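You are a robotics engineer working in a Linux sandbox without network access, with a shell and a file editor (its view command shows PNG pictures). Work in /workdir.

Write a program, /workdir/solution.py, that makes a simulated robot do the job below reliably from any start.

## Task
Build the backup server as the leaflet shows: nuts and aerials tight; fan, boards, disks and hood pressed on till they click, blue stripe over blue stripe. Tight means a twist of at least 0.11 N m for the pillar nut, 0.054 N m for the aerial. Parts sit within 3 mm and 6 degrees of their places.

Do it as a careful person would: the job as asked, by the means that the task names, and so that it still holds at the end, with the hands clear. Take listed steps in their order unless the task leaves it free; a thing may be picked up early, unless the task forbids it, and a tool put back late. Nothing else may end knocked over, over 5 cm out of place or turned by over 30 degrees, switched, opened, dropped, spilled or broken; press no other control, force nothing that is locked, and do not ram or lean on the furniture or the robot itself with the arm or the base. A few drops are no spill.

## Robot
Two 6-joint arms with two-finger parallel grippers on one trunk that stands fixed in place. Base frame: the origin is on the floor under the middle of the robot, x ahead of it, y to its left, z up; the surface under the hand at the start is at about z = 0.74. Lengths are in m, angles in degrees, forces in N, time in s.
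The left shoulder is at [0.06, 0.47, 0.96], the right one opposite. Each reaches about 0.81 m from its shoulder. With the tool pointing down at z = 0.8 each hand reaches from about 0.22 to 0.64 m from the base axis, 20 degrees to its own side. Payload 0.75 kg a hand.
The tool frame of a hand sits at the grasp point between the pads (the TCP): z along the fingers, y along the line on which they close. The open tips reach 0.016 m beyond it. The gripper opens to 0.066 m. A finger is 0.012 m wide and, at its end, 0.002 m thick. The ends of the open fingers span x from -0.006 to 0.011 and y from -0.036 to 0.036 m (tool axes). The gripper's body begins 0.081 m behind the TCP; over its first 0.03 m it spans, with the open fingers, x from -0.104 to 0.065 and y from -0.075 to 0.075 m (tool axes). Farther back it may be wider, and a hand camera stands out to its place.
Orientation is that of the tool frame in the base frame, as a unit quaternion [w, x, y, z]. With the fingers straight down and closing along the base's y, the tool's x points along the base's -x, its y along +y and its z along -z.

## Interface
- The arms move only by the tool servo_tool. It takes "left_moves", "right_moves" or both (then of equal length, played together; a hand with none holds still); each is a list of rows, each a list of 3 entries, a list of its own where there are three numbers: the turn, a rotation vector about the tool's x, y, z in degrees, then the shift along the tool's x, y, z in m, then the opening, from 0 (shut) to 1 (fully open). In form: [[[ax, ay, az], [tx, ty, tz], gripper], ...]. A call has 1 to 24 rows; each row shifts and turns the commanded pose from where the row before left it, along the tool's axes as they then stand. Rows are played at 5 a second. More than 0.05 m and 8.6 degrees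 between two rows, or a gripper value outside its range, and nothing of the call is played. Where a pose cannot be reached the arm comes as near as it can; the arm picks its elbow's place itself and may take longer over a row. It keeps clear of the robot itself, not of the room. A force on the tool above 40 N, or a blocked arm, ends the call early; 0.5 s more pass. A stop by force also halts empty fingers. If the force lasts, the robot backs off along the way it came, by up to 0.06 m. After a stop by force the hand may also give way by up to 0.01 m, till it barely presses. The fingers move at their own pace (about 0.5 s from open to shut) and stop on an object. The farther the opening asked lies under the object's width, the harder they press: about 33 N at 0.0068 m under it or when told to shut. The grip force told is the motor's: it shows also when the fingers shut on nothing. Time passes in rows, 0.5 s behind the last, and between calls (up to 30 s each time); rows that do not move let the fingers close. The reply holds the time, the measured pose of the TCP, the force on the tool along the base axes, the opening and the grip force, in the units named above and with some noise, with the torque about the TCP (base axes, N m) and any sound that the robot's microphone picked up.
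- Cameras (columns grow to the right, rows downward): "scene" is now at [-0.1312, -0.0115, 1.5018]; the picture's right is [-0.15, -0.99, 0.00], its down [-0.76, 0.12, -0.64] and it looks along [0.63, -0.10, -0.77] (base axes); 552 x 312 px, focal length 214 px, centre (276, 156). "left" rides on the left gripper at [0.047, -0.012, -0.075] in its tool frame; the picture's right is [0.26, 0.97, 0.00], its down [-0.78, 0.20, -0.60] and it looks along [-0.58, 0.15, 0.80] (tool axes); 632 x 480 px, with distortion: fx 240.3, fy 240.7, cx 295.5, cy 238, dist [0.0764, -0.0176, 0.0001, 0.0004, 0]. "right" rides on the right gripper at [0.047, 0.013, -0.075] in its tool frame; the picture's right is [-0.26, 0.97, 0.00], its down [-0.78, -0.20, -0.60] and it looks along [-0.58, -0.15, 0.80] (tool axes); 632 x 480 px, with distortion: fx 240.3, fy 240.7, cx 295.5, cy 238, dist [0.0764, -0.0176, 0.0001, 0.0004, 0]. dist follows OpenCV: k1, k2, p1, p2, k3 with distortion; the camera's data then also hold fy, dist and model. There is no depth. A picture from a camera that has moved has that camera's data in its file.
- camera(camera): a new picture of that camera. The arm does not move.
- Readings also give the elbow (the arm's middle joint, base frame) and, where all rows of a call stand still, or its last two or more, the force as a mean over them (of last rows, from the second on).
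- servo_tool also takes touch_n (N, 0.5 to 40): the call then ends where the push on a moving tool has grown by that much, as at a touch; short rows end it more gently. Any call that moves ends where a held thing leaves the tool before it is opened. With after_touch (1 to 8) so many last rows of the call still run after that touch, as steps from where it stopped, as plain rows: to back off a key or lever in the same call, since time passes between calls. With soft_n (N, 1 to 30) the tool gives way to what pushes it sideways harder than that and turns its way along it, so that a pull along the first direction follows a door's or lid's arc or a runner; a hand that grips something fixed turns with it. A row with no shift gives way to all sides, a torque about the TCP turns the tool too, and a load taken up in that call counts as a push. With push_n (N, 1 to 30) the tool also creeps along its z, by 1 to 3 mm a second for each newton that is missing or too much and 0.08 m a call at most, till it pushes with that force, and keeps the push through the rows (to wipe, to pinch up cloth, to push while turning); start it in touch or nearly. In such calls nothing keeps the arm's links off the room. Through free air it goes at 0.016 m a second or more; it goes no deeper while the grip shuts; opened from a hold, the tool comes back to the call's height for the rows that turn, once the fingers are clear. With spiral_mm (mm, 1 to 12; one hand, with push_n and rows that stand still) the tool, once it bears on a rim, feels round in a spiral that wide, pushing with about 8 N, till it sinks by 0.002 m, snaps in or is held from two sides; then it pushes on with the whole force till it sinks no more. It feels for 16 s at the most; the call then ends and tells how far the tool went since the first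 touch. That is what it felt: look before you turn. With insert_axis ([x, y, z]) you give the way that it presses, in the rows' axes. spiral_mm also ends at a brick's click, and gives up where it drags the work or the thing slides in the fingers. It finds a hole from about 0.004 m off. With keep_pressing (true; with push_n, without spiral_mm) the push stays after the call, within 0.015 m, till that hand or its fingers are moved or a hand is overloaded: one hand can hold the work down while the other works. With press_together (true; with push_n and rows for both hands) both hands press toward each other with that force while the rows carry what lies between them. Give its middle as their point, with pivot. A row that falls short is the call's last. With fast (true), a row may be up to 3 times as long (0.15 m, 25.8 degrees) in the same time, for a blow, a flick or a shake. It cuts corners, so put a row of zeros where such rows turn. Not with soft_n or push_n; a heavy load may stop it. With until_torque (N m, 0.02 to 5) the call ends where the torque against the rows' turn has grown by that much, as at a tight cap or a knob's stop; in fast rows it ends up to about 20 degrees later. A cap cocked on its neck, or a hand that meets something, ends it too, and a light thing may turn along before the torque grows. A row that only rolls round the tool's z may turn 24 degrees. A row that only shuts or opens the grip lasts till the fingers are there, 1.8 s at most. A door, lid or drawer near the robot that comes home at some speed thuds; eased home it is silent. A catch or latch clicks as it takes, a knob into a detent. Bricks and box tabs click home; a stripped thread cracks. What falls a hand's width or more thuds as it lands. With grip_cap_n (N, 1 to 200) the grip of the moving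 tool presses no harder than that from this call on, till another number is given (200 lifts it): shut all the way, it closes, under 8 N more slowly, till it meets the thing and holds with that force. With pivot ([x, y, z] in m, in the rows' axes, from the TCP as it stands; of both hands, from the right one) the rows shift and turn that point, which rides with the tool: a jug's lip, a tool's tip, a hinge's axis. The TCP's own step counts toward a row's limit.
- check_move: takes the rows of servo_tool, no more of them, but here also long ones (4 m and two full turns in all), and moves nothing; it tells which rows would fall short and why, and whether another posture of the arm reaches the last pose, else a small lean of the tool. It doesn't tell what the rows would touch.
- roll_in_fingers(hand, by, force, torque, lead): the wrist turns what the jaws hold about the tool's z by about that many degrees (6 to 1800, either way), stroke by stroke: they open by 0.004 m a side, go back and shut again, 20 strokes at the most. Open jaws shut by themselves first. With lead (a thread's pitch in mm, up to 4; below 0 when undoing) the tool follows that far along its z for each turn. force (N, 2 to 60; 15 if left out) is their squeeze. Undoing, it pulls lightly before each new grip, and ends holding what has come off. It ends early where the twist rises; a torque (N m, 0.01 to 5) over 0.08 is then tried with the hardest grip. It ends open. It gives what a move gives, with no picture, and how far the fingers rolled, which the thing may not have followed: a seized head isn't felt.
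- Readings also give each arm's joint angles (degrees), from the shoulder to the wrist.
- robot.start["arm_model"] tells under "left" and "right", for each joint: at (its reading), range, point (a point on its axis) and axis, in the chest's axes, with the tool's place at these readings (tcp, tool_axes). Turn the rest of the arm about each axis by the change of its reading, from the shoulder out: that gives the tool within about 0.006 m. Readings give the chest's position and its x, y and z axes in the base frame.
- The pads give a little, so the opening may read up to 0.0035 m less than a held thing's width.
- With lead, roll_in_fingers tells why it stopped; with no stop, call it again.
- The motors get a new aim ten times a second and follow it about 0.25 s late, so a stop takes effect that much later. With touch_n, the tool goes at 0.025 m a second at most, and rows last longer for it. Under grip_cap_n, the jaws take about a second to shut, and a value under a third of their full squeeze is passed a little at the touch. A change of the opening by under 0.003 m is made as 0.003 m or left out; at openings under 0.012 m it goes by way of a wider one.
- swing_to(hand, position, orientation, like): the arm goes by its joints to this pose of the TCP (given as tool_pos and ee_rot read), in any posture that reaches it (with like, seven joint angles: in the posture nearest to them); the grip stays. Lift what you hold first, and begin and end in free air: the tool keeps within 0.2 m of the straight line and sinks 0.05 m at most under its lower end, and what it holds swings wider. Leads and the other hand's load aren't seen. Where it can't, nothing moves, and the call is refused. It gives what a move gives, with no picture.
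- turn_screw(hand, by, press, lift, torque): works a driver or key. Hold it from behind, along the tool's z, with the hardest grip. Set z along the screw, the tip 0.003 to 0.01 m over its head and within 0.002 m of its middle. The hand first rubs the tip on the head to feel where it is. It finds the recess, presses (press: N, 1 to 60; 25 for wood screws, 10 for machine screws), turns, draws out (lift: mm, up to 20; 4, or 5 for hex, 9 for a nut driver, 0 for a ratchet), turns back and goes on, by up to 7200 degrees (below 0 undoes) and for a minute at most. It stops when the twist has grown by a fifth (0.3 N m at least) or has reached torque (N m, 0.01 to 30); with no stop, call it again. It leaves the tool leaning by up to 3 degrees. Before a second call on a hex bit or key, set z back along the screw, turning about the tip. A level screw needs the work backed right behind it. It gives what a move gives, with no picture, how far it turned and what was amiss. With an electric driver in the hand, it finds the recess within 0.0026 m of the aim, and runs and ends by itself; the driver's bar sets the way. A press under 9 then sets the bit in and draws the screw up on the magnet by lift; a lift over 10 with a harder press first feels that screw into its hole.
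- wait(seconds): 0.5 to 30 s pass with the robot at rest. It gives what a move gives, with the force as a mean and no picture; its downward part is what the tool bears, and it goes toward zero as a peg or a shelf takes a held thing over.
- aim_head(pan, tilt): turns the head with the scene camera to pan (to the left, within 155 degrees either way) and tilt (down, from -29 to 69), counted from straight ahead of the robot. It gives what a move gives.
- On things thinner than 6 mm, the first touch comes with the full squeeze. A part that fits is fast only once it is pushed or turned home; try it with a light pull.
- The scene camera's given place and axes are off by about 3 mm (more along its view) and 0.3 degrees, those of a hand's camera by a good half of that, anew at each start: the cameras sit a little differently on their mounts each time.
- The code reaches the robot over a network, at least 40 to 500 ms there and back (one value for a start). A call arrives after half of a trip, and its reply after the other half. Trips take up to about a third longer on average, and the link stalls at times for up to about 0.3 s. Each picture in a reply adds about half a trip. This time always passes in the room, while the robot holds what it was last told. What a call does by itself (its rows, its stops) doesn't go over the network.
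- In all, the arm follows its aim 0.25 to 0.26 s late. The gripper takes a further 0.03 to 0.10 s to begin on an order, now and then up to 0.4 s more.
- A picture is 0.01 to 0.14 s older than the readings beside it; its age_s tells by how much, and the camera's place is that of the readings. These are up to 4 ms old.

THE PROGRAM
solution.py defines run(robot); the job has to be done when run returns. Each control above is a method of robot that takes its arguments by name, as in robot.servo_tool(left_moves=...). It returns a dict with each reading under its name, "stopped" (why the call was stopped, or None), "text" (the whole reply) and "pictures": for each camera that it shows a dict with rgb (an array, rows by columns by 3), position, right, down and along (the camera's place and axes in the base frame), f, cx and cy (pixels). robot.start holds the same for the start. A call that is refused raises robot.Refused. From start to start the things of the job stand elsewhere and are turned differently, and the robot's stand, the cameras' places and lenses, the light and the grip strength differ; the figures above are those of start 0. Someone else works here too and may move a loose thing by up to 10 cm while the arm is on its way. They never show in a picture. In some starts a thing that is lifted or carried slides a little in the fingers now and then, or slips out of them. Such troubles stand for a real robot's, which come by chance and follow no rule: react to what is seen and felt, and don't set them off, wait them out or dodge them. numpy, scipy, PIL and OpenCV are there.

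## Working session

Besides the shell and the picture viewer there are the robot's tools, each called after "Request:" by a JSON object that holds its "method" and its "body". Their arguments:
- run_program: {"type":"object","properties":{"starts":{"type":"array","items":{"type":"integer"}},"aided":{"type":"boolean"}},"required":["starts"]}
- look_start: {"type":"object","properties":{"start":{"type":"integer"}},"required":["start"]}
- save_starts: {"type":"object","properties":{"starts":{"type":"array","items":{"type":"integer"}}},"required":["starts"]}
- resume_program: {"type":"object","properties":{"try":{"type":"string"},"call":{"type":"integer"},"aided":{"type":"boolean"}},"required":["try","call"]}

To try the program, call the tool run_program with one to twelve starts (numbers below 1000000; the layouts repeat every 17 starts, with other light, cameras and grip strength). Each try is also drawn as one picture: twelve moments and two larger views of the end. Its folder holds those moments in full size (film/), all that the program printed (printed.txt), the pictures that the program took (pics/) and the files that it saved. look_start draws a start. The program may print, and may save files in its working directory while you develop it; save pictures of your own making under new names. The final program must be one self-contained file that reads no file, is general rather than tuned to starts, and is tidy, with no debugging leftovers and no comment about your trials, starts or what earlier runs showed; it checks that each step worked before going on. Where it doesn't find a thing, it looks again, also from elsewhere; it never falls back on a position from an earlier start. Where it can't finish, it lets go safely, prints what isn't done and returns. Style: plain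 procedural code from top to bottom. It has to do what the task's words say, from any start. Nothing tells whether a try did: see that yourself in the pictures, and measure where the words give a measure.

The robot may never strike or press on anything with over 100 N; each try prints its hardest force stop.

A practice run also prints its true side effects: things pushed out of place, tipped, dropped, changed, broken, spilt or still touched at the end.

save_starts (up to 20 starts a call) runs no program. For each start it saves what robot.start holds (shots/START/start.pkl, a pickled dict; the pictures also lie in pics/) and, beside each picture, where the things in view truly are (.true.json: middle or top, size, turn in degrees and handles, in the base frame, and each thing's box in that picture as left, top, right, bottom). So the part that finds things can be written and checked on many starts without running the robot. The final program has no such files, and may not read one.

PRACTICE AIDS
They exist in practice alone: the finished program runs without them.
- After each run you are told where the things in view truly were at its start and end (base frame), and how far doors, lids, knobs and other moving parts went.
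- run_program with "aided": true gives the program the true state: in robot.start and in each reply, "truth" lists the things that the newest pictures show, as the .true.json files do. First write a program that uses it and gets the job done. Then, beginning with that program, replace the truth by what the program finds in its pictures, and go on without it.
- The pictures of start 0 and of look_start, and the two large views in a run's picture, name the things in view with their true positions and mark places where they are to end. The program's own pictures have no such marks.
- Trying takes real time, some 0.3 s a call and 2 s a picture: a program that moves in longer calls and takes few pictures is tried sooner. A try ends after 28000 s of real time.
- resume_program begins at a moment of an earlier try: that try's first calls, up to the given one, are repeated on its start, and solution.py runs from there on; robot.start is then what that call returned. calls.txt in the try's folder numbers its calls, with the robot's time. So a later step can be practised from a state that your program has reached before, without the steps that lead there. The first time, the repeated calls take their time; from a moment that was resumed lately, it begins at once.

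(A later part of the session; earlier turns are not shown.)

```bash
cd /workdir; ls; wc -l src/*.py exp/*.py; cat src/10_geometry.py src/15_kinematics.py
```

```text
allplan.sh
an1.py
an2.py
an3.py
an4.py
ba0.py
base_explore.py
build.py
c3.py
c4.py
c5.py
c6.py
c_case.py
c_case2.py
c_models.py
c_nut.py
c_nut2.py
c_nut3.py
c_parts.py
c_pts.py
c_pts2.py
cal2.py
calib.py
casefits.pkl
dev.py
ed.py
exp
fing0.py
fing1.py
fitsag.py
full.py
kerr.py
kin.py
lay.py
m.py
models_p.py
mont.py
pics
plot.py
runs
shots
solution.py
src
start0
sv.py
t1.py
t2.py
t_plan.py
t_search.py
truth_tab.py
v
   80 src/10_geometry.py
   49 src/15_kinematics.py
  120 src/20_shapes.py
  116 src/25_parts.py
  230 src/30_vision.py
  140 src/35_world.py
  127 src/40_arms.py
  119 src/42_room.py
   63 src/45_looking.py
  266 src/47_search.py
  188 src/50_grips.py
   87 src/55_case.py
  127 src/60_handling.py
   31 src/65_ways.py
   64 src/70_fitting.py
   70 exp/dev.py
   12 exp/e_body.py
   16 exp/e_case.py
    9 exp/e_close.py
    7 exp/e_deck.py
   18 exp/e_fine.py
   16 exp/e_fit.py
    7 exp/e_nut.py
   10 exp/e_slide.py
    5 exp/fitlog.py
   27 exp/t_ctl.py
   18 exp/t_ctl2.py
   22 exp/t_ctl3.py
   15 exp/t_drag.py
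   22 exp/t_survey.py
 2081 total
import numpy as np
import cv2
from scipy.spatial import ConvexHull
from scipy.spatial.transform import Rotation

MM = 0.001
DEG = np.pi / 180
TABLE_Z = 0.74
HANDS = ("left", "right")
X, Y, Z = np.eye(3)


# ---------------------------------------------------------------- frames

def turn(axis, angle):
    """The rotation about a unit axis; an array of angles gives an array of rotations."""
    cross = np.array([[0, -axis[2], axis[1]], [axis[2], 0, -axis[0]], [-axis[1], axis[0], 0]])
    angle = np.asarray(angle)[..., None, None]
    return np.eye(3) + np.sin(angle) * cross + (1 - np.cos(angle)) * (cross @ cross)


def frame(R=np.eye(3), p=(0, 0, 0)):
    T = np.tile(np.eye(4), np.broadcast_shapes(np.shape(R)[:-2], np.shape(p)[:-1]) + (1, 1))
    T[..., :3, :3] = R
    T[..., :3, 3] = p
    return T


def shift(x=0.0, y=0.0, z=0.0):
    return frame(p=(x, y, z))


def spin(axis, angle):
    return frame(turn(axis, angle))


def flat(x, y, yaw, z=TABLE_Z):
    return frame(turn(Z, yaw), (x, y, z))


def above(pose, height):
    return shift(z=height) @ pose


def inverse(T):
    return frame(T[:3, :3].T, -T[:3, :3].T @ T[:3, 3])


def apply(T, points):
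    return np.asarray(points) @ T[:3, :3].T + T[:3, 3]


def from_twist(v):
    return frame(Rotation.from_rotvec(v[..., 3:]).as_matrix(), v[..., :3])


def to_twist(T):
    return np.r_[T[:3, 3], Rotation.from_matrix(T[:3, :3]).as_rotvec()]


def adjoint(T):
    """Takes a twist in the frame T to the same twist in T's parent frame."""
    R = T[:3, :3]
    return np.block([[R, np.cross(T[:3, 3], R.T).T], [np.zeros((3, 3)), R]])


def heading(T):
    return np.arctan2(T[1, 0], T[0, 0])


def wrap(angle):
    return (angle + np.pi) % (2 * np.pi) - np.pi


def norm(v):
    return np.linalg.norm(v, axis=-1)


def unit(v):
    return v / np.maximum(norm(v), 1e-12)[..., None]


# ---------------------------------------------------------------- the arm's build

SHOULDERS = {"left": np.array([0.06, 0.47, 0.96]), "right": np.array([0.06, -0.47, 0.96])}
JOINT_SIGNS = {"left": np.array([-1, 1, 1, -1, 1, -1]), "right": np.ones(6)}
JOINT_AXES = (Z, Y, Y, Z, Y, Z)
LINKS = ((0, 0, 0), (0, 0, 0), (0.0595, 0, 0.3), (0, 0, 0.3), (0, 0, 0), (0, 0, 0))
UPPER_ARM, ELBOW_OFFSET, FOREARM, HAND_LENGTH = np.hypot(0.0595, 0.3), np.arctan2(0.0595, 0.3), 0.3, 0.1998
JOINT_LOW = np.array([-150, -70, 33, -125, 12, -168]) * DEG
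JOINT_HIGH = np.array([150, 68, 160, 125, 120, 168]) * DEG
STIFFNESS = np.array([43, 265, 227, 10, 45, 10.4])
DOWN = np.diag([-1.0, 1, -1])


def joint_frames(hand, joints):
    frames = [frame(p=SHOULDERS[hand])]
    for axis, link, angle in zip(JOINT_AXES, LINKS, joints):
        frames.append(frames[-1] @ frame(turn(axis, angle), link))
    return frames[1:]


def tool_pose(hand, joints):
    return joint_frames(hand, joints)[-1] @ shift(z=HAND_LENGTH)


def jacobian(hand, joints):
    """Shift and turn of the TCP (base axes) for a turn of each joint."""
    frames = joint_frames(hand, joints)
    tcp = apply(frames[-1], HAND_LENGTH * Z)
    axes = np.array([T[:3, :3] @ axis for T, axis in zip(frames, JOINT_AXES)])
    return np.r_[np.cross(axes, tcp - [T[:3, 3] for T in frames]).T, axes.T]


def joints_for(hand, pose):
    """Joint angles for one pose of the tool or for an array of poses."""
    wrist = pose[..., :3, 3] - HAND_LENGTH * pose[..., :3, 2] - SHOULDERS[hand]
    bend = np.arccos(np.clip((norm(wrist) ** 2 - UPPER_ARM ** 2 - FOREARM ** 2) / (2 * UPPER_ARM * FOREARM), -1, 1))
    upper = (np.arctan2(norm(wrist[..., :2]), wrist[..., 2])
             - np.arctan2(FOREARM * np.sin(bend), UPPER_ARM + FOREARM * np.cos(bend)))
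    waist = np.arctan2(wrist[..., 1], wrist[..., 0])
    rest = np.swapaxes(turn(Z, waist) @ turn(Y, upper + bend), -1, -2) @ pose[..., :3, :3]
    return np.stack([waist, upper - ELBOW_OFFSET, bend + ELBOW_OFFSET, np.arctan2(rest[..., 1, 2], rest[..., 0, 2]),
                     np.arccos(np.clip(rest[..., 2, 2], -1, 1)), np.arctan2(rest[..., 2, 1], -rest[..., 2, 0])], -1)


def joint_room(joints):
    """How far the joint nearest to a limit is from it; below zero, the posture is out of reach."""
    return np.minimum(joints - JOINT_LOW, JOINT_HIGH - joints).min(-1)
```

```bash
cd /workdir; cat src/20_shapes.py src/25_parts.py
```

```text
# ---------------------------------------------------------------- solids

# Colour of a face that looks up, colour of one that looks sideways, and how far its brightness may stray.
LOOKS = {
    "table": ((175, 177, 170), (175, 177, 170), 25),
    "black": ((52, 52, 52), (20, 20, 20), 8),
    "board": ((38, 92, 58), (25, 70, 38), 8),
    "dark": ((22, 22, 22), (15, 15, 15), 5),
    "gold": ((195, 160, 70), (195, 160, 70), 10),
    "white": ((195, 193, 175), (75, 78, 62), 10),
    "blue": ((45, 72, 125), (18, 38, 68), 5),
    "red": ((150, 42, 42), (105, 25, 25), 10),
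    "wood": ((180, 142, 98), (110, 80, 48), 10),
    "hood": ((122, 130, 143), (58, 58, 60), 10),
    "grey": ((78, 78, 78), (26, 26, 26), 8),
    "brass": ((165, 130, 35), (135, 105, 20), 30),
    "steel": ((190, 190, 190), (115, 115, 112), 60),
    "lid": ((205, 205, 205), (40, 80, 52), 30),
    "azure": ((70, 100, 170), (30, 45, 90), 8),
    "fins": ((60, 60, 60), (105, 105, 102), 50),
    "chip": ((45, 42, 40), (45, 38, 30), 10),
    "green": ((62, 135, 90), (25, 70, 38), 12),
    "finger": ((22, 22, 22), (22, 22, 22), 10),
}


def block(x, y, half_x, half_y, z0, z1, look, seen=1.0):
    """A box, in mm. `seen` is the share of its edges to look for; with 0 it only hides what lies behind it."""
    return [dict(middle=np.array([x, y, (z0 + z1) / 2]) * MM, half=np.array([half_x, half_y, (z1 - z0) / 2]) * MM,
                 look=look, seen=seen, taper=None)]


def rod(x, y, radius, z0, z1, look, seen=1.0, taper=1.0):
    return [dict(block(x, y, radius, radius, z0, z1, look, seen)[0], taper=taper)]


def fence(x, y, half_x, half_y, wall, z0, z1, look):
    """Four walls round a rectangle with these outer measures."""
    return [solid for s in (-1, 1) for solid in
            block(x + s * (half_x - wall / 2), y, wall / 2, half_y, z0, z1, look)
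            + block(x, y + s * (half_y - wall / 2), half_x - wall, wall / 2, z0, z1, look)]


def circle(count):
    angles = np.arange(count) * 2 * np.pi / count
    return np.c_[np.cos(angles), np.sin(angles), np.zeros(count)]


def solid_corners(solid):
    if "corners" in solid:
        return solid["corners"]
    if solid["taper"] is None:
        corners = np.array([[x, y, z] for x in (-1, 1) for y in (-1, 1) for z in (-1, 1)])
    else:
        corners = np.r_[circle(14) - Z, circle(14) * solid["taper"] + Z]
    return solid["middle"] + corners * solid["half"]


def solid_edges(solid):
    """Points along the edges of a solid, and the step from each to the next."""
    if not solid["seen"]:
        return np.zeros((0, 3)), np.zeros((0, 3))
    half, points, steps = solid["half"], [], []
    if solid["taper"] is None:
        for a, b, c in ((0, 1, 2), (1, 2, 0), (2, 0, 1)):
            count = int(2 * half[a] / (1.5 * MM))
            along = np.outer((np.arange(count) + 0.5) * 2 / max(count, 1) - 1, np.eye(3)[a])
            for side in (np.eye(3)[b] * i + np.eye(3)[c] * j for i in (-1, 1) for j in (-1, 1)):
                points.append(along + side)
                steps.append(np.tile(np.eye(3)[a] * 2 / max(count, 1), (count, 1)))
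    else:
        ring = circle(max(12, int(2 * np.pi * half[0] / (1.5 * MM))))
        for size, end in ((1.0, -Z), (solid["taper"], Z)):
            points.append(ring * size + end)
            steps.append(np.cross(Z, ring) * size * 2 * np.pi / len(ring))
    return solid["middle"] + np.vstack(points) * half, np.vstack(steps) * half


def rod_outline(solid, eye):
    """Points along the two outlines of a rod, as seen from `eye`."""
    middle, half = solid["middle"], solid["half"]
    count = int(2 * half[2] / (1.5 * MM))
    apart = (eye - middle) / half
    slope, mean = (solid["taper"] - 1) / 2, (solid["taper"] + 1) / 2
    cosine = (mean + slope * apart[2]) / max(norm(apart[:2]), 1e-9)
    if count == 0 or abs(cosine) > 0.9:
        return np.zeros((0, 3)), np.zeros((0, 3))
    height = np.tile((np.arange(count) + 0.5) * 2 / count - 1, 2)[:, None]
    angle = np.arctan2(apart[1], apart[0]) + np.repeat([-1, 1], count) * np.arccos(cosine)
    out = np.c_[np.cos(angle), np.sin(angle), np.zeros(2 * count)]
    return middle + (out * (mean + slope * height) + Z * height) * half, (out * slope + Z) * half * 2 / count


def make_shape(solids):
    planes = [np.unique(ConvexHull(solid_corners(s)).equations.round(7), axis=0) for s in solids]
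    edges = [solid_edges(s) for s in solids]
    corners = np.vstack([solid_corners(s) for s in solids])
    return dict(solids=solids, planes=np.vstack(planes), first=np.cumsum([0] + [len(p) for p in planes])[:-1],
                points=np.vstack([e[0] for e in edges]), steps=np.vstack([e[1] for e in edges]),
                owner=np.concatenate([np.full(len(e[0]), i) for i, e in enumerate(edges)]),
                looks=np.array([np.hstack(LOOKS[s["look"]]) for s in solids], float),
                seen=np.array([s["seen"] for s in solids], float), low=corners.min(0), high=corners.max(0))


def hull(corners, look):
    """A convex solid round these corners (mm) that only hides things."""
    return [dict(corners=np.array(corners, float) * MM, look=look, seen=0, taper=None)]


def finger_shape(side):
    """A finger in the tool's axes, with its pad in the plane y = 0."""
    wedge = [(9, -0.3, 17.3), (-2.4, -0.3, 17.3), (9, 1.5, 17.3), (25.5, 1, -42), (21, 30, -45),
             (-24, 5, -45), (-22, 30, -45), (-15, -0.3, -56)]
    base = [(x, y, z) for y in (3.5, 26) for x, z in ((23, -40.5), (28.5, -45), (29.5, -51), (23, -72), (-25, -72), (-25, -45))]
    return make_shape([s for part in (wedge, base) for s in hull(np.array(part) * (1, side, 1), "finger")])


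FINGERS = {side: finger_shape(side) for side in (-1, 1)}


# ---------------------------------------------------------------- the parts, in mm, from the middle of their underside

SIDES = (-1, 1)


def case_solids():
    solids = block(0, 0, 98.5, 73.5, 2.3, 8.7, "black") + fence(0, 0, 94.6, 69.6, 2.2, 8.7, 21.3, "black")
    solids += block(0, 0, 92.4, 67.4, 8, 12.3, "board", 0) + block(0, -73.5, 30, 0.2, 5, 8.5, "blue")
    solids += block(-33, 0, 22.15, 22.15, 12.3, 16.9, "black") + block(-33, 0, 15.15, 15.15, 16.8, 17, "gold")
    for i in SIDES:
        for j in SIDES:
            solids += block(-33 + i * 20.9, j * 16.2, 1.25, 6, 17, 19.9, "black", 0)
            solids += block(-33 + i * 16.2, j * 20.9, 6, 1.25, 17, 19.9, "black", 0)
        solids += rod(-33, i * 44, 4.3, 12.3, 21.6, "brass", 0) + rod(-33, i * 44, 1.6, 21.6, 32.6, "steel")
    solids += fence(-68.1, -55, 17.85, 4.85, 2.55, 12.3, 19.5, "blue")
    for memory, disk in ((-79, 45), (13, 77)):
        solids += fence(memory, 0, 4.8, 37.7, 2.5, 12.3, 19.5, "white") + fence(disk, 0, 7.85, 53.2, 2.5, 12.3, 29.5, "black")
    return solids


def hood_solids():
    solids = block(0, 0, 98.5, 73.5, 0, 86, "hood") + block(0, 0, 39.15, 7.1, 86, 103.4, "grey")
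    for i in SIDES:
        solids += rod(i * 75, 52, 5, 86, 88.9, "brass", 0.4) + rod(i * 75, 52, 2.7, 88.9, 94.9, "brass")
    for x in np.linspace(-81.8, -16.75, 16):
        solids += block(x, -38.5, 1.05, 20.85, 86, 86.05, "grey", 0.25)
    return solids


def sink_solids():
    solids = block(0, 0, 23.2, 23.8, 0, 22, "fins")
    for x in np.linspace(-22.3, 22.3, 13):
        solids += block(x, 0, 0.9, 23.8, 22, 22.3, "steel", 0.15)
    for j in SIDES:
        solids += block(0, j * 24.7, 23, 0.8, 22.3, 25.9, "steel") + block(0, j * 37.6, 7.65, 14, 0, 4, "steel")
        solids += rod(0, j * 44, 2.85, 4, 4.05, "grey")
    return solids


def card_holder_solids():
    solids = block(0, 0, 45, 132.5, 0, 14, "wood") + fence(0, -112.6, 20, 6.6, 4, 14, 20.6, "wood")
    for i in SIDES:
        solids += fence(i * 22.2, -49.2, 6.6, 40.15, 4, 14, 20.6, "wood") + fence(i * 22.2, 68.3, 9.5, 55.1, 4, 14, 27.3, "wood")
    return solids


def peg_holder_solids():
    return (block(0, 0, 115, 25, 0, 14, "wood") + block(-87, 0, 12, 12, 14, 22, "wood", 0)
            + [s for x in (-39.5, 5.5, 50.5, 95.5) for s in rod(x, 0, 1.7, 14, 22, "wood", 0)])


def memory_solids():
    return block(0, 0, 0.85, 35, 0, 30, "green") + [s for y in (-25.7, -8.57, 8.57, 25.7)
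                                                    for s in block(0, y, 2.1, 6.45, 7.2, 26.9, "chip")]


SHAPES = {kind: make_shape(solids) for kind, solids in {
    "case": case_solids(),
    "hood": hood_solids(),
    "heat sink": sink_solids(),
    "card holder": card_holder_solids(),
    "peg holder": peg_holder_solids(),
    "memory": memory_solids(),
    "processor": block(0, 0, 19, 19, 0.4, 1, "board") + block(0, 0, 16, 16, 1, 4.7, "lid"),
    "fan": block(0, 0, 23, 23, 0, 12, "grey") + rod(0, 0, 20.9, 12, 12.05, "red", 0.5),
    "nut": rod(0, 0, 4.5, 0.2, 22.5, "brass") + rod(0, 0, 7.4, 22.5, 33.6, "brass"),
    "wireless card": block(0, 0, 15, 0.8, 0, 32, "azure") + block(0, 0, 11.2, 1.8, 7, 28.5, "steel"),
    "disk": block(0, 0, 5, 50, 0, 70, "steel") + block(0, 0, 5.05, 40.5, 52.7, 64.1, "red", 0.5),
    "aerial": rod(0, 0, 6.8, 0, 20.5, "black") + rod(0, 0, 6.25, 20.5, 84.3, "black", taper=0.63),
}.items()}


def at(x, y, z):
    return shift(x * MM, y * MM, z * MM)


# Where the holders keep their parts, and where the leaflet puts each part: (on what, where).
STORES = {
    "processor": ("peg holder", at(-87.3, 0, 21.2)),
    "aerial 1": ("peg holder", at(50.5, 0, 14)),
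    "aerial 2": ("peg holder", at(95.5, 0, 14)),
    "wireless card": ("card holder", at(0, -112.5, 13.6)),
    "memory 1": ("card holder", at(-22.2, -49.1, 13.6)),
    "memory 2": ("card holder", at(22.2, -49.1, 13.6)),
    "disk 1": ("card holder", at(-22.2, 68.5, 13.4)),
    "disk 2": ("card holder", at(22.2, 68.5, 13.4)),
}
SEATS = {
    "processor": ("case", at(-33, 0, 17)),
    "heat sink": ("case", at(-33, 0, 22)),
    "nut 1": ("case", at(-33, -44, 26)),
    "nut 2": ("case", at(-33, 44, 26)),
    "fan": ("heat sink", at(0, 0, 22.3)),
    "wireless card": ("case", at(-68.05, -55, 12.4)),
    "memory 1": ("case", at(-79, 0, 12.4)),
    "memory 2": ("case", at(13, 0, 12.4)),
    "disk 1": ("case", at(45, 0, 12.4)),
    "disk 2": ("case", at(77, 0, 12.4)),
    "hood": ("case", at(0, 0, 8.7)),
    "aerial 1": ("hood", at(-75, 52, 88.9)),
    "aerial 2": ("hood", at(75, 52, 88.9)),
}
RODS = ("nut", "aerial")
EDGE_ON = ("wireless card", "memory", "disk", "case")
HOLDERS = ("card holder", "peg holder")
THINGS = ("case",) + HOLDERS + tuple(SEATS)


def kind_of(name):
    return name.rstrip(" 12")


def shape_of(name):
    return SHAPES[kind_of(name)]
```

```bash
cd /workdir; cat src/30_vision.py src/35_world.py
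```

```text
# ---------------------------------------------------------------- pictures

# Shadows change brightness but not colour, so a change of colour counts for more.
COLOUR_FIRST = (1.8 * np.eye(3) - 1.1 / 3).astype(np.float32)


def make_view(picture):
    image = cv2.GaussianBlur(picture["rgb"].astype(np.float32), (0, 0), 0.6)
    axes = Rotation.from_matrix(np.array([picture["right"], picture["down"], picture["along"]]).T).as_matrix()
    return dict(rgb=picture["rgb"], image=image, told=frame(axes, picture["position"]),
                focal=np.array([picture["f"], picture.get("fy", picture["f"])]),
                centre=np.array([picture["cx"], picture["cy"]]), dist=np.array(picture.get("dist", [0.0] * 5), float),
                gain=np.percentile(image[::4, ::4].reshape(-1, 3), 88, axis=0) / LOOKS["table"][0])


def project(view, points):
    """Pixels of points that are given in the camera's frame."""
    k1, k2, p1, p2, k3 = view["dist"]
    depth = np.maximum(points[..., 2], 1e-3)
    x, y = points[..., 0] / depth, points[..., 1] / depth
    r2 = np.minimum(x * x + y * y, 3.5)
    scale = 1 + r2 * (k1 + r2 * (k2 + r2 * k3))
    return np.stack([x * scale + 2 * p1 * x * y + p2 * (r2 + 2 * x * x),
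                     y * scale + 2 * p2 * x * y + p1 * (r2 + 2 * y * y)], -1) * view["focal"] + view["centre"]


def in_picture(view, pixels, margin=3):
    rows, columns = view["image"].shape[:2]
    return ((pixels >= margin) & (pixels < np.array([columns, rows]) - 1 - margin)).all(-1)


def sample(image, pixels):
    pixels = np.clip(pixels, -1e4, 1e4).astype(np.float32)
    return cv2.remap(image, pixels[..., 0], pixels[..., 1], cv2.INTER_LINEAR, borderMode=cv2.BORDER_REPLICATE)


def cast(rays, bodies, up):
    """What rays from the camera meet first: depth, colour and how far that may stray.

    bodies: (shape, pose in the camera's frame). up: the vertical in the camera's frame.
    """
    depth = np.full(len(rays), np.inf)
    colour = np.tile(np.array(LOOKS["table"][0], float), (len(rays), 1))
    stray = np.full(len(rays), float(LOOKS["table"][2]))
    for shape, pose in bodies:
        eye = inverse(pose)[:3, 3]
        ways = rays @ pose[:3, :3]
        ways[np.abs(ways) < 1e-9] = 1e-9
        a, b = (shape["low"] - eye) / ways, (shape["high"] - eye) / ways
        near = np.flatnonzero(np.maximum(np.minimum(a, b).max(1), 0) < np.maximum(a, b).min(1))
        if not len(near):
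            continue
        normals = shape["planes"][:, :3].astype(np.float32)
        facing = ways[near].astype(np.float32) @ normals.T
        facing[np.abs(facing) < 1e-9] = 1e-9
        reach = -(normals @ eye + shape["planes"][:, 3]).astype(np.float32) / facing
        entries = np.where(facing < 0, reach, -np.inf)
        enter = np.maximum.reduceat(entries, shape["first"], axis=1)
        leave = np.minimum.reduceat(np.where(facing > 0, reach, np.inf), shape["first"], axis=1)
        enter[(enter > leave) | (enter < 0)] = np.inf
        solid, hit = enter.argmin(1), enter.min(1)
        first = hit < depth[near]
        face = (entries[first] == hit[first, None]).argmax(1)
        level = np.clip(normals[face] @ (up @ pose[:3, :3]), 0, 1)[:, None]
        looks = shape["looks"][solid[first]]
        depth[near[first]] = hit[first]
        colour[near[first]] = looks[:, :3] * level + looks[:, 3:6] * (1 - level)
        stray[near[first]] = looks[:, 6]
    return depth, colour, stray


def visible_edges(view, shape, pose, bodies, up, spacing=4.0, most=500):
    """Edge points of a shape that the picture should show, with the change of colour across each."""
    points, steps, owner = [shape["points"]], [shape["steps"]], [shape["owner"]]
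    for i, solid in enumerate(shape["solids"]):
        if solid["seen"] and solid["taper"] is not None:
            outline = rod_outline(solid, inverse(pose)[:3, 3])
            points, steps, owner = points + [outline[0]], steps + [outline[1]], owner + [np.full(len(outline[0]), i)]
    points, steps, owner = np.vstack(points), np.vstack(steps), np.concatenate(owner)
    seen = apply(pose, points)
    pixels = project(view, seen)
    length = norm(project(view, apply(pose, points + steps)) - pixels)
    length *= in_picture(view, pixels) & (seen[:, 2] > 0.015)
    density = shape["seen"][owner]
    share = np.minimum(length / max(spacing, length @ density / (5 * most)), 1) * density
    keep = np.flatnonzero(np.diff(np.floor(np.cumsum(share)), prepend=0) > 0)
    rays = seen[keep] / seen[keep, 2:]
    clear = cast(rays, bodies, up)[0] > seen[keep, 2] - 0.4 * MM
    keep, rays = keep[clear], rays[clear]
    way = steps[keep] @ pose[:3, :3].T
    way = unit(way - rays * way[:, 2:])
    aside = np.c_[-way[:, 1], way[:, 0], np.zeros(len(way))] / view["focal"][0]
    depth, colour, stray = (v.reshape(4, len(keep), *v.shape[1:]) for v in
                            cast(np.vstack([rays + aside * d for d in (-0.6, 0.6, -2, 2)]), bodies, up))
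    sharp, wide, stray = colour[1] - colour[0], colour[3] - colour[2], np.hypot(stray[0], stray[1])
    change = (sharp + wide) / 2
    good = (norm(sharp) > 22) & (norm(change) > 22) & ((sharp * wide).sum(1) > 0.3 * norm(sharp) ** 2)
    good &= depth[:2].min(0) > seen[keep, 2] * 0.96
    good &= depth[2:].min(0) > seen[keep, 2] * 0.85
    keep = keep[good]
    return dict(points=points[keep], steps=steps[keep], owner=owner[keep], change=change[good] * view["gain"],
                signed=norm(change[good]) > 1.9 * stray[good])


def edge_pixels(view, edges, pose):
    pixels = project(view, apply(pose, edges["points"]))
    way = unit(project(view, apply(pose, edges["points"] + 0.2 * edges["steps"])) - pixels)
    return pixels, np.c_[-way[:, 1], way[:, 0]]


def edge_answer(edges, slope):
    """How well colour slopes (edge, trial, rgb) agree with the change expected at each edge; 1 is in full."""
    change, slope = edges["change"] @ COLOUR_FIRST, slope @ COLOUR_FIRST
    size = norm(change)[:, None]
    along = np.einsum("etc,ec->et", slope, change) / size
    along = np.where(edges["signed"][:, None], along, np.abs(along))
    return np.maximum(along, 0) ** 2 / (norm(slope) + 1e-6) / (0.075 * size + 4)


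def find_edges(view, edges, pose, reach):
    """Adds to `edges` the best few places across each at which the picture shows such a change."""
    pixels, normals = edge_pixels(view, edges, pose)
    offsets = np.arange(-reach - 1, reach + 1.01, 0.5)
    line = pixels[:, None] + offsets[:, None] * normals[:, None]
    way = np.c_[normals[:, 1], -normals[:, 0]][:, None]
    profile = sum(sample(view["image"], line + way * d) for d in (-1.0, 0.0, 1.0)) / 3
    answer = edge_answer(edges, profile[:, 2:] - profile[:, :-2])
    left, middle, right = answer[:, :-2], answer[:, 1:-1], answer[:, 2:]
    peaks = np.where((middle > left) & (middle >= right) & (middle > 0.25), middle, 0)
    places = offsets[2:-2] + 0.25 * (left - right) / np.minimum(left + right - 2 * middle, -1e-6)
    best = np.argsort(-peaks, axis=1)[:, :4]
    strength = np.take_along_axis(peaks, best, 1)
    edges.update(pixels=pixels, normals=normals, places=np.take_along_axis(places, best, 1),
                 strength=np.tanh(strength) * np.sqrt(strength / (strength[:, :1] + 1e-9)))


def edge_misfit(view, edges, pose, width):
    """Each edge's distance to its likeliest match, its weight, and how a twist of the shape changes that distance."""
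    seen = apply(pose, edges["points"])
    pixels = project(view, seen)
    gaps = edges["places"] - ((pixels - edges["pixels"]) * edges["normals"]).sum(1)[:, None]
    weights = edges["strength"] / (1 + (gaps / width) ** 2) ** 2
    best = weights.argmax(1)[:, None]
    slope = np.stack([((project(view, seen + axis * 1e-5) - pixels) * edges["normals"]).sum(1) / 1e-5
                      for axis in pose[:3, :3].T], 1)
    return (np.take_along_axis(gaps, best, 1)[:, 0], np.take_along_axis(weights, best, 1)[:, 0],
            np.c_[slope, np.cross(edges["points"], slope)])


def slopes(view):
    """Colour slopes along the columns and the rows, smoothed for a coarse search."""
    if "slopes" not in view:
        smooth = cv2.GaussianBlur(view["image"], (0, 0), 0.9)
        view["slopes"] = [cv2.Sobel(smooth, cv2.CV_32F, dx, 1 - dx, scale=0.18) for dx in (1, 0)]
    return view["slopes"]


def score_poses(view, edges, poses, most=130):
    """For each pose of the shape, the share of its edges that the picture bears out."""
    edges = {key: value[::max(1, len(value) // most)] for key, value in edges.items()}
    scores = []
    for batch in np.array_split(np.asarray(poses, np.float32), len(poses) // 1500 + 1):
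        seen = np.einsum("tij,ej->eti", batch[:, :3, :3], edges["points"], optimize=True) + batch[:, :3, 3]
        pixels = project(view, seen)
        way = np.einsum("tij,ej->eti", batch[:, :3, :3], edges["steps"], optimize=True)
        way = unit(way[..., :2] - seen[..., :2] * way[..., 2:] / seen[..., 2:])
        across, down = (sample(slope, pixels) for slope in slopes(view))
        answer = edge_answer(edges, down * way[..., :1] - across * way[..., 1:])
        scores.append((np.tanh(answer) * in_picture(view, pixels)).mean(0))
    return np.concatenate(scores)


def moved_poses(pose, twists):
    steps = np.tile(np.eye(4), (len(twists), 1, 1))
    steps[:, :3, :3] = Rotation.from_rotvec(twists[:, 3:]).as_matrix()
    steps[:, :3, 3] = twists[:, :3]
    return pose @ steps


def likely_twists(view, edges, pose, doubt, count=4):
    """Tries a grid over the three ways in which the doubt moves the edges most, and gives the best few twists."""
    values, vectors = np.linalg.eigh(doubt)
    root = vectors * np.sqrt(np.maximum(values, 0))
    pixels, normals = edge_pixels(view, edges, pose)
    effect = np.stack([((project(view, apply(pose @ from_twist(way * 0.01), edges["points"])) - pixels) * normals).sum(1)
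                       for way in root.T], 1) * 100
    sizes, ways = np.linalg.svd(effect / np.sqrt(len(effect)), full_matrices=False)[1:]
    pitch = max(1.3, (np.prod(np.maximum(6 * sizes[:3], 1.3)) / 9000) ** (1 / 3))
    axes = [np.arange(-int(3 * size / pitch), int(3 * size / pitch) + 1) * pitch for size in sizes[:3]]
    grid = np.stack(np.meshgrid(*axes), -1).reshape(-1, 3)
    grid = grid[norm(grid / sizes[:3]) <= 3.01]
    twists = (grid / sizes[:3]) @ ways[:3] @ root.T
    scores = score_poses(view, edges, moved_poses(pose, twists)) - 0.004 * norm(grid / sizes[:3]) ** 2
    best = []
    while len(best) < count and scores.max() > (0.8 * top if best else -1):
        i = scores.argmax()
        top = top if best else scores[i]
        best.append(twists[i])
        scores[norm(grid - grid[i]) < 2.2 * pitch] = -1
    return best


def settle_twist(view, edges, pose, twist, trust, reach):
    """Pulls the shape's edges onto the picture's. Gives the twist, what the picture says about it, and the share found."""
    find_edges(view, edges, pose @ from_twist(twist), reach)
    worth = min(1.0, 150 / len(edges["points"])) / 0.7 ** 2
    for width in [w for w in (4, 3, 2, 1.5, 1.2, 1, 1) if w < reach]:
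        gaps, weights, slope = edge_misfit(view, edges, pose @ from_twist(twist), width)
        told = slope.T @ (slope * weights[:, None]) * worth
        twist = twist + np.linalg.solve(told + trust, slope.T @ (weights * gaps) * worth - trust @ twist)
    return twist, told, weights.mean()


def fit_shape(view, shape, pose, doubt, bodies, up):
    """Finds a shape near `pose` (camera frame), with `doubt` the covariance of the twist that takes it to the truth."""
    edges = visible_edges(view, shape, pose, bodies + [(shape, pose)], up, spacing=3.0)
    if len(edges["points"]) < 12:
        return None
    trust = np.linalg.inv(doubt)
    trials = [settle_twist(view, dict(edges), pose, twist, trust, 5) for twist in likely_twists(view, edges, pose, doubt)]
    twist = max(trials, key=lambda t: t[2] - 0.003 * t[0] @ trust @ t[0])[0]
    found = pose @ from_twist(twist)
    edges = visible_edges(view, shape, found, bodies + [(shape, found)], up, spacing=3.0)
    if len(edges["points"]) < 12:
        return None
    twist, told, share = settle_twist(view, edges, pose, twist, trust, 3)
    return dict(twist=twist, told=told, trust=trust, share=share, edges=edges, pose=pose @ from_twist(twist),
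                surprise=np.sqrt(twist @ trust @ twist))


# ---------------------------------------------------------------- what is known of the room

# Hands, cameras and things hang in one tree of frames. One Kalman filter holds the doubt about all of them,
# and about the offsets of the joints, by which a hand truly lies some degrees from where it is read.

MOUNTS = {"left": from_twist(np.array([0.04705, -0.01249, -0.07465, -0.54422, -0.41868, 1.26413])),
          "right": from_twist(np.array([0.04719, 0.01224, -0.07577, -0.44837, -0.58196, 1.75971]))}
STATES = [hand + part for hand in HANDS for part in ("", " joints", " camera")] + list(THINGS)
SLOT = {name: slice(6 * i, 6 * i + 6) for i, name in enumerate(STATES)}
DOUBT = np.zeros((6 * len(STATES), 6 * len(STATES)))
NODES = {}


def spread(shifts, turns):
    """The covariance of a twist, from its deviations in mm and degrees."""
    return np.diag(np.r_[np.ones(3) * shifts * MM, np.ones(3) * turns * DEG] ** 2)


def spread_about(centre, shifts, turns):
    """The same, where the deviations are given along and about the axes of the frame `centre`."""
    return adjoint(centre) @ spread(shifts, turns) @ adjoint(centre).T


WOBBLE = spread(0.9, 0.3)
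MOUNT_DOUBT = spread((1.2, 1.2, 2.3), 0.22)
OFFSETS_DOUBT = np.diag((np.array([1.2, 0.5, 0.5, 2.5, 2.0, 2.5]) * DEG) ** 2)


def note(name, parent, pose, doubt):
    """Starts afresh with a thing that lies at `pose` in its parent's frame."""
    NODES[name] = dict(parent=parent, pose=pose)
    DOUBT[SLOT[name]] = DOUBT[:, SLOT[name]] = 0
    loosen(name, doubt)


def loosen(name, doubt):
    DOUBT[SLOT[name], SLOT[name]] += doubt


def pose_of(name):
    if name is None:
        return np.eye(4)
    node = NODES[name]
    if name in HANDS:
        return tool_pose(name, node["joints"] + node["offsets"]) @ node["pose"]
    return pose_of(node["parent"]) @ node["pose"]


def between(base, name):
    return inverse(pose_of(base)) @ pose_of(name)


def sway(name):
    """How the filter's states move a frame, as a twist in that frame."""
    slope = np.zeros((6, len(DOUBT)))
    if name is None:
        return slope
    node = NODES[name]
    if name in HANDS:
        slope[:, SLOT[name + " joints"]] = np.kron(np.eye(2), pose_of(name)[:3, :3].T) @ jacobian(name, node["joints"] + node["offsets"])
    else:
        slope = adjoint(inverse(node["pose"])) @ sway(node["parent"])
    slope[:, SLOT[name]] += np.eye(6)
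    return slope


def sway_between(base, name):
    return sway(name) - adjoint(between(name, base)) @ sway(base)


def doubt_between(base, name):
    slope = sway_between(base, name)
    return slope @ DOUBT @ slope.T


def learn(base, name, told, pull):
    """Takes in a measure of one frame from another: its information matrix, and that times the twist measured."""
    slope = sway_between(base, name)
    gain = DOUBT @ slope.T @ np.linalg.inv(np.eye(6) + told @ slope @ DOUBT @ slope.T)
    change = gain @ pull
    DOUBT[:] -= gain @ told @ slope @ DOUBT
    DOUBT[:] = (DOUBT + DOUBT.T) / 2
    for key, node in NODES.items():
        node["pose"] = node["pose"] @ from_twist(change[SLOT[key]])
    for hand in HANDS:
        NODES[hand]["offsets"] += change[SLOT[hand + " joints"]]


def insist(base, name, pose, doubt):
    """Takes in that a thing lies at `pose` in the frame of `base`, give or take `doubt`."""
    told = np.linalg.inv(doubt)
    learn(base, name, told, told @ to_twist(between(name, base) @ pose))


def attach(name, parent):
    """From now on the thing moves with this parent."""
    change = np.eye(len(DOUBT))
    change[SLOT[name]] = sway_between(parent, name)
    DOUBT[:] = change @ DOUBT @ change.T
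    NODES[name].update(pose=between(parent, name), parent=parent)


def reframe(name, offset):
    """Moves a thing's frame by this offset, with its doubt."""
    change = np.eye(len(DOUBT))
    change[SLOT[name], SLOT[name]] = adjoint(inverse(offset))
    DOUBT[:] = change @ DOUBT @ change.T
    NODES[name]["pose"] = NODES[name]["pose"] @ offset


def rides_on(name, base):
    return name == base or (name in NODES and rides_on(NODES[name]["parent"], base))


def stand_at(hand, joints):
    """Notes new joint readings. The farther the hand has gone, the less its small stray is still the same."""
    node = NODES[hand]
    gone = norm(to_twist(inverse(tool_pose(hand, node["joints"])) @ tool_pose(hand, joints)) * (1, 1, 1, 0.12, 0.12, 0.12))
    kept = np.exp(-(gone / 0.2) ** 1.5)
    DOUBT[SLOT[hand]] *= kept
    DOUBT[:, SLOT[hand]] *= kept
    loosen(hand, (1 - kept ** 2) * WOBBLE)
    node.update(joints=joints, pose=from_twist(kept * to_twist(node["pose"])))


def readings_for(hand, pose):
    """The joint readings at which the hand truly has this pose (or these poses)."""
    return joints_for(hand, pose @ inverse(NODES[hand]["pose"])) - NODES[hand]["offsets"]


def note_hands():
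    NODES.clear()
    for hand in HANDS:
        note(hand, None, np.eye(4), WOBBLE)
        note(hand + " camera", hand, MOUNTS[hand], MOUNT_DOUBT)
        NODES[hand].update(joints=np.zeros(6), offsets=np.zeros(6))
        DOUBT[SLOT[hand + " joints"]] = DOUBT[:, SLOT[hand + " joints"]] = 0
        loosen(hand + " joints", OFFSETS_DOUBT)
```

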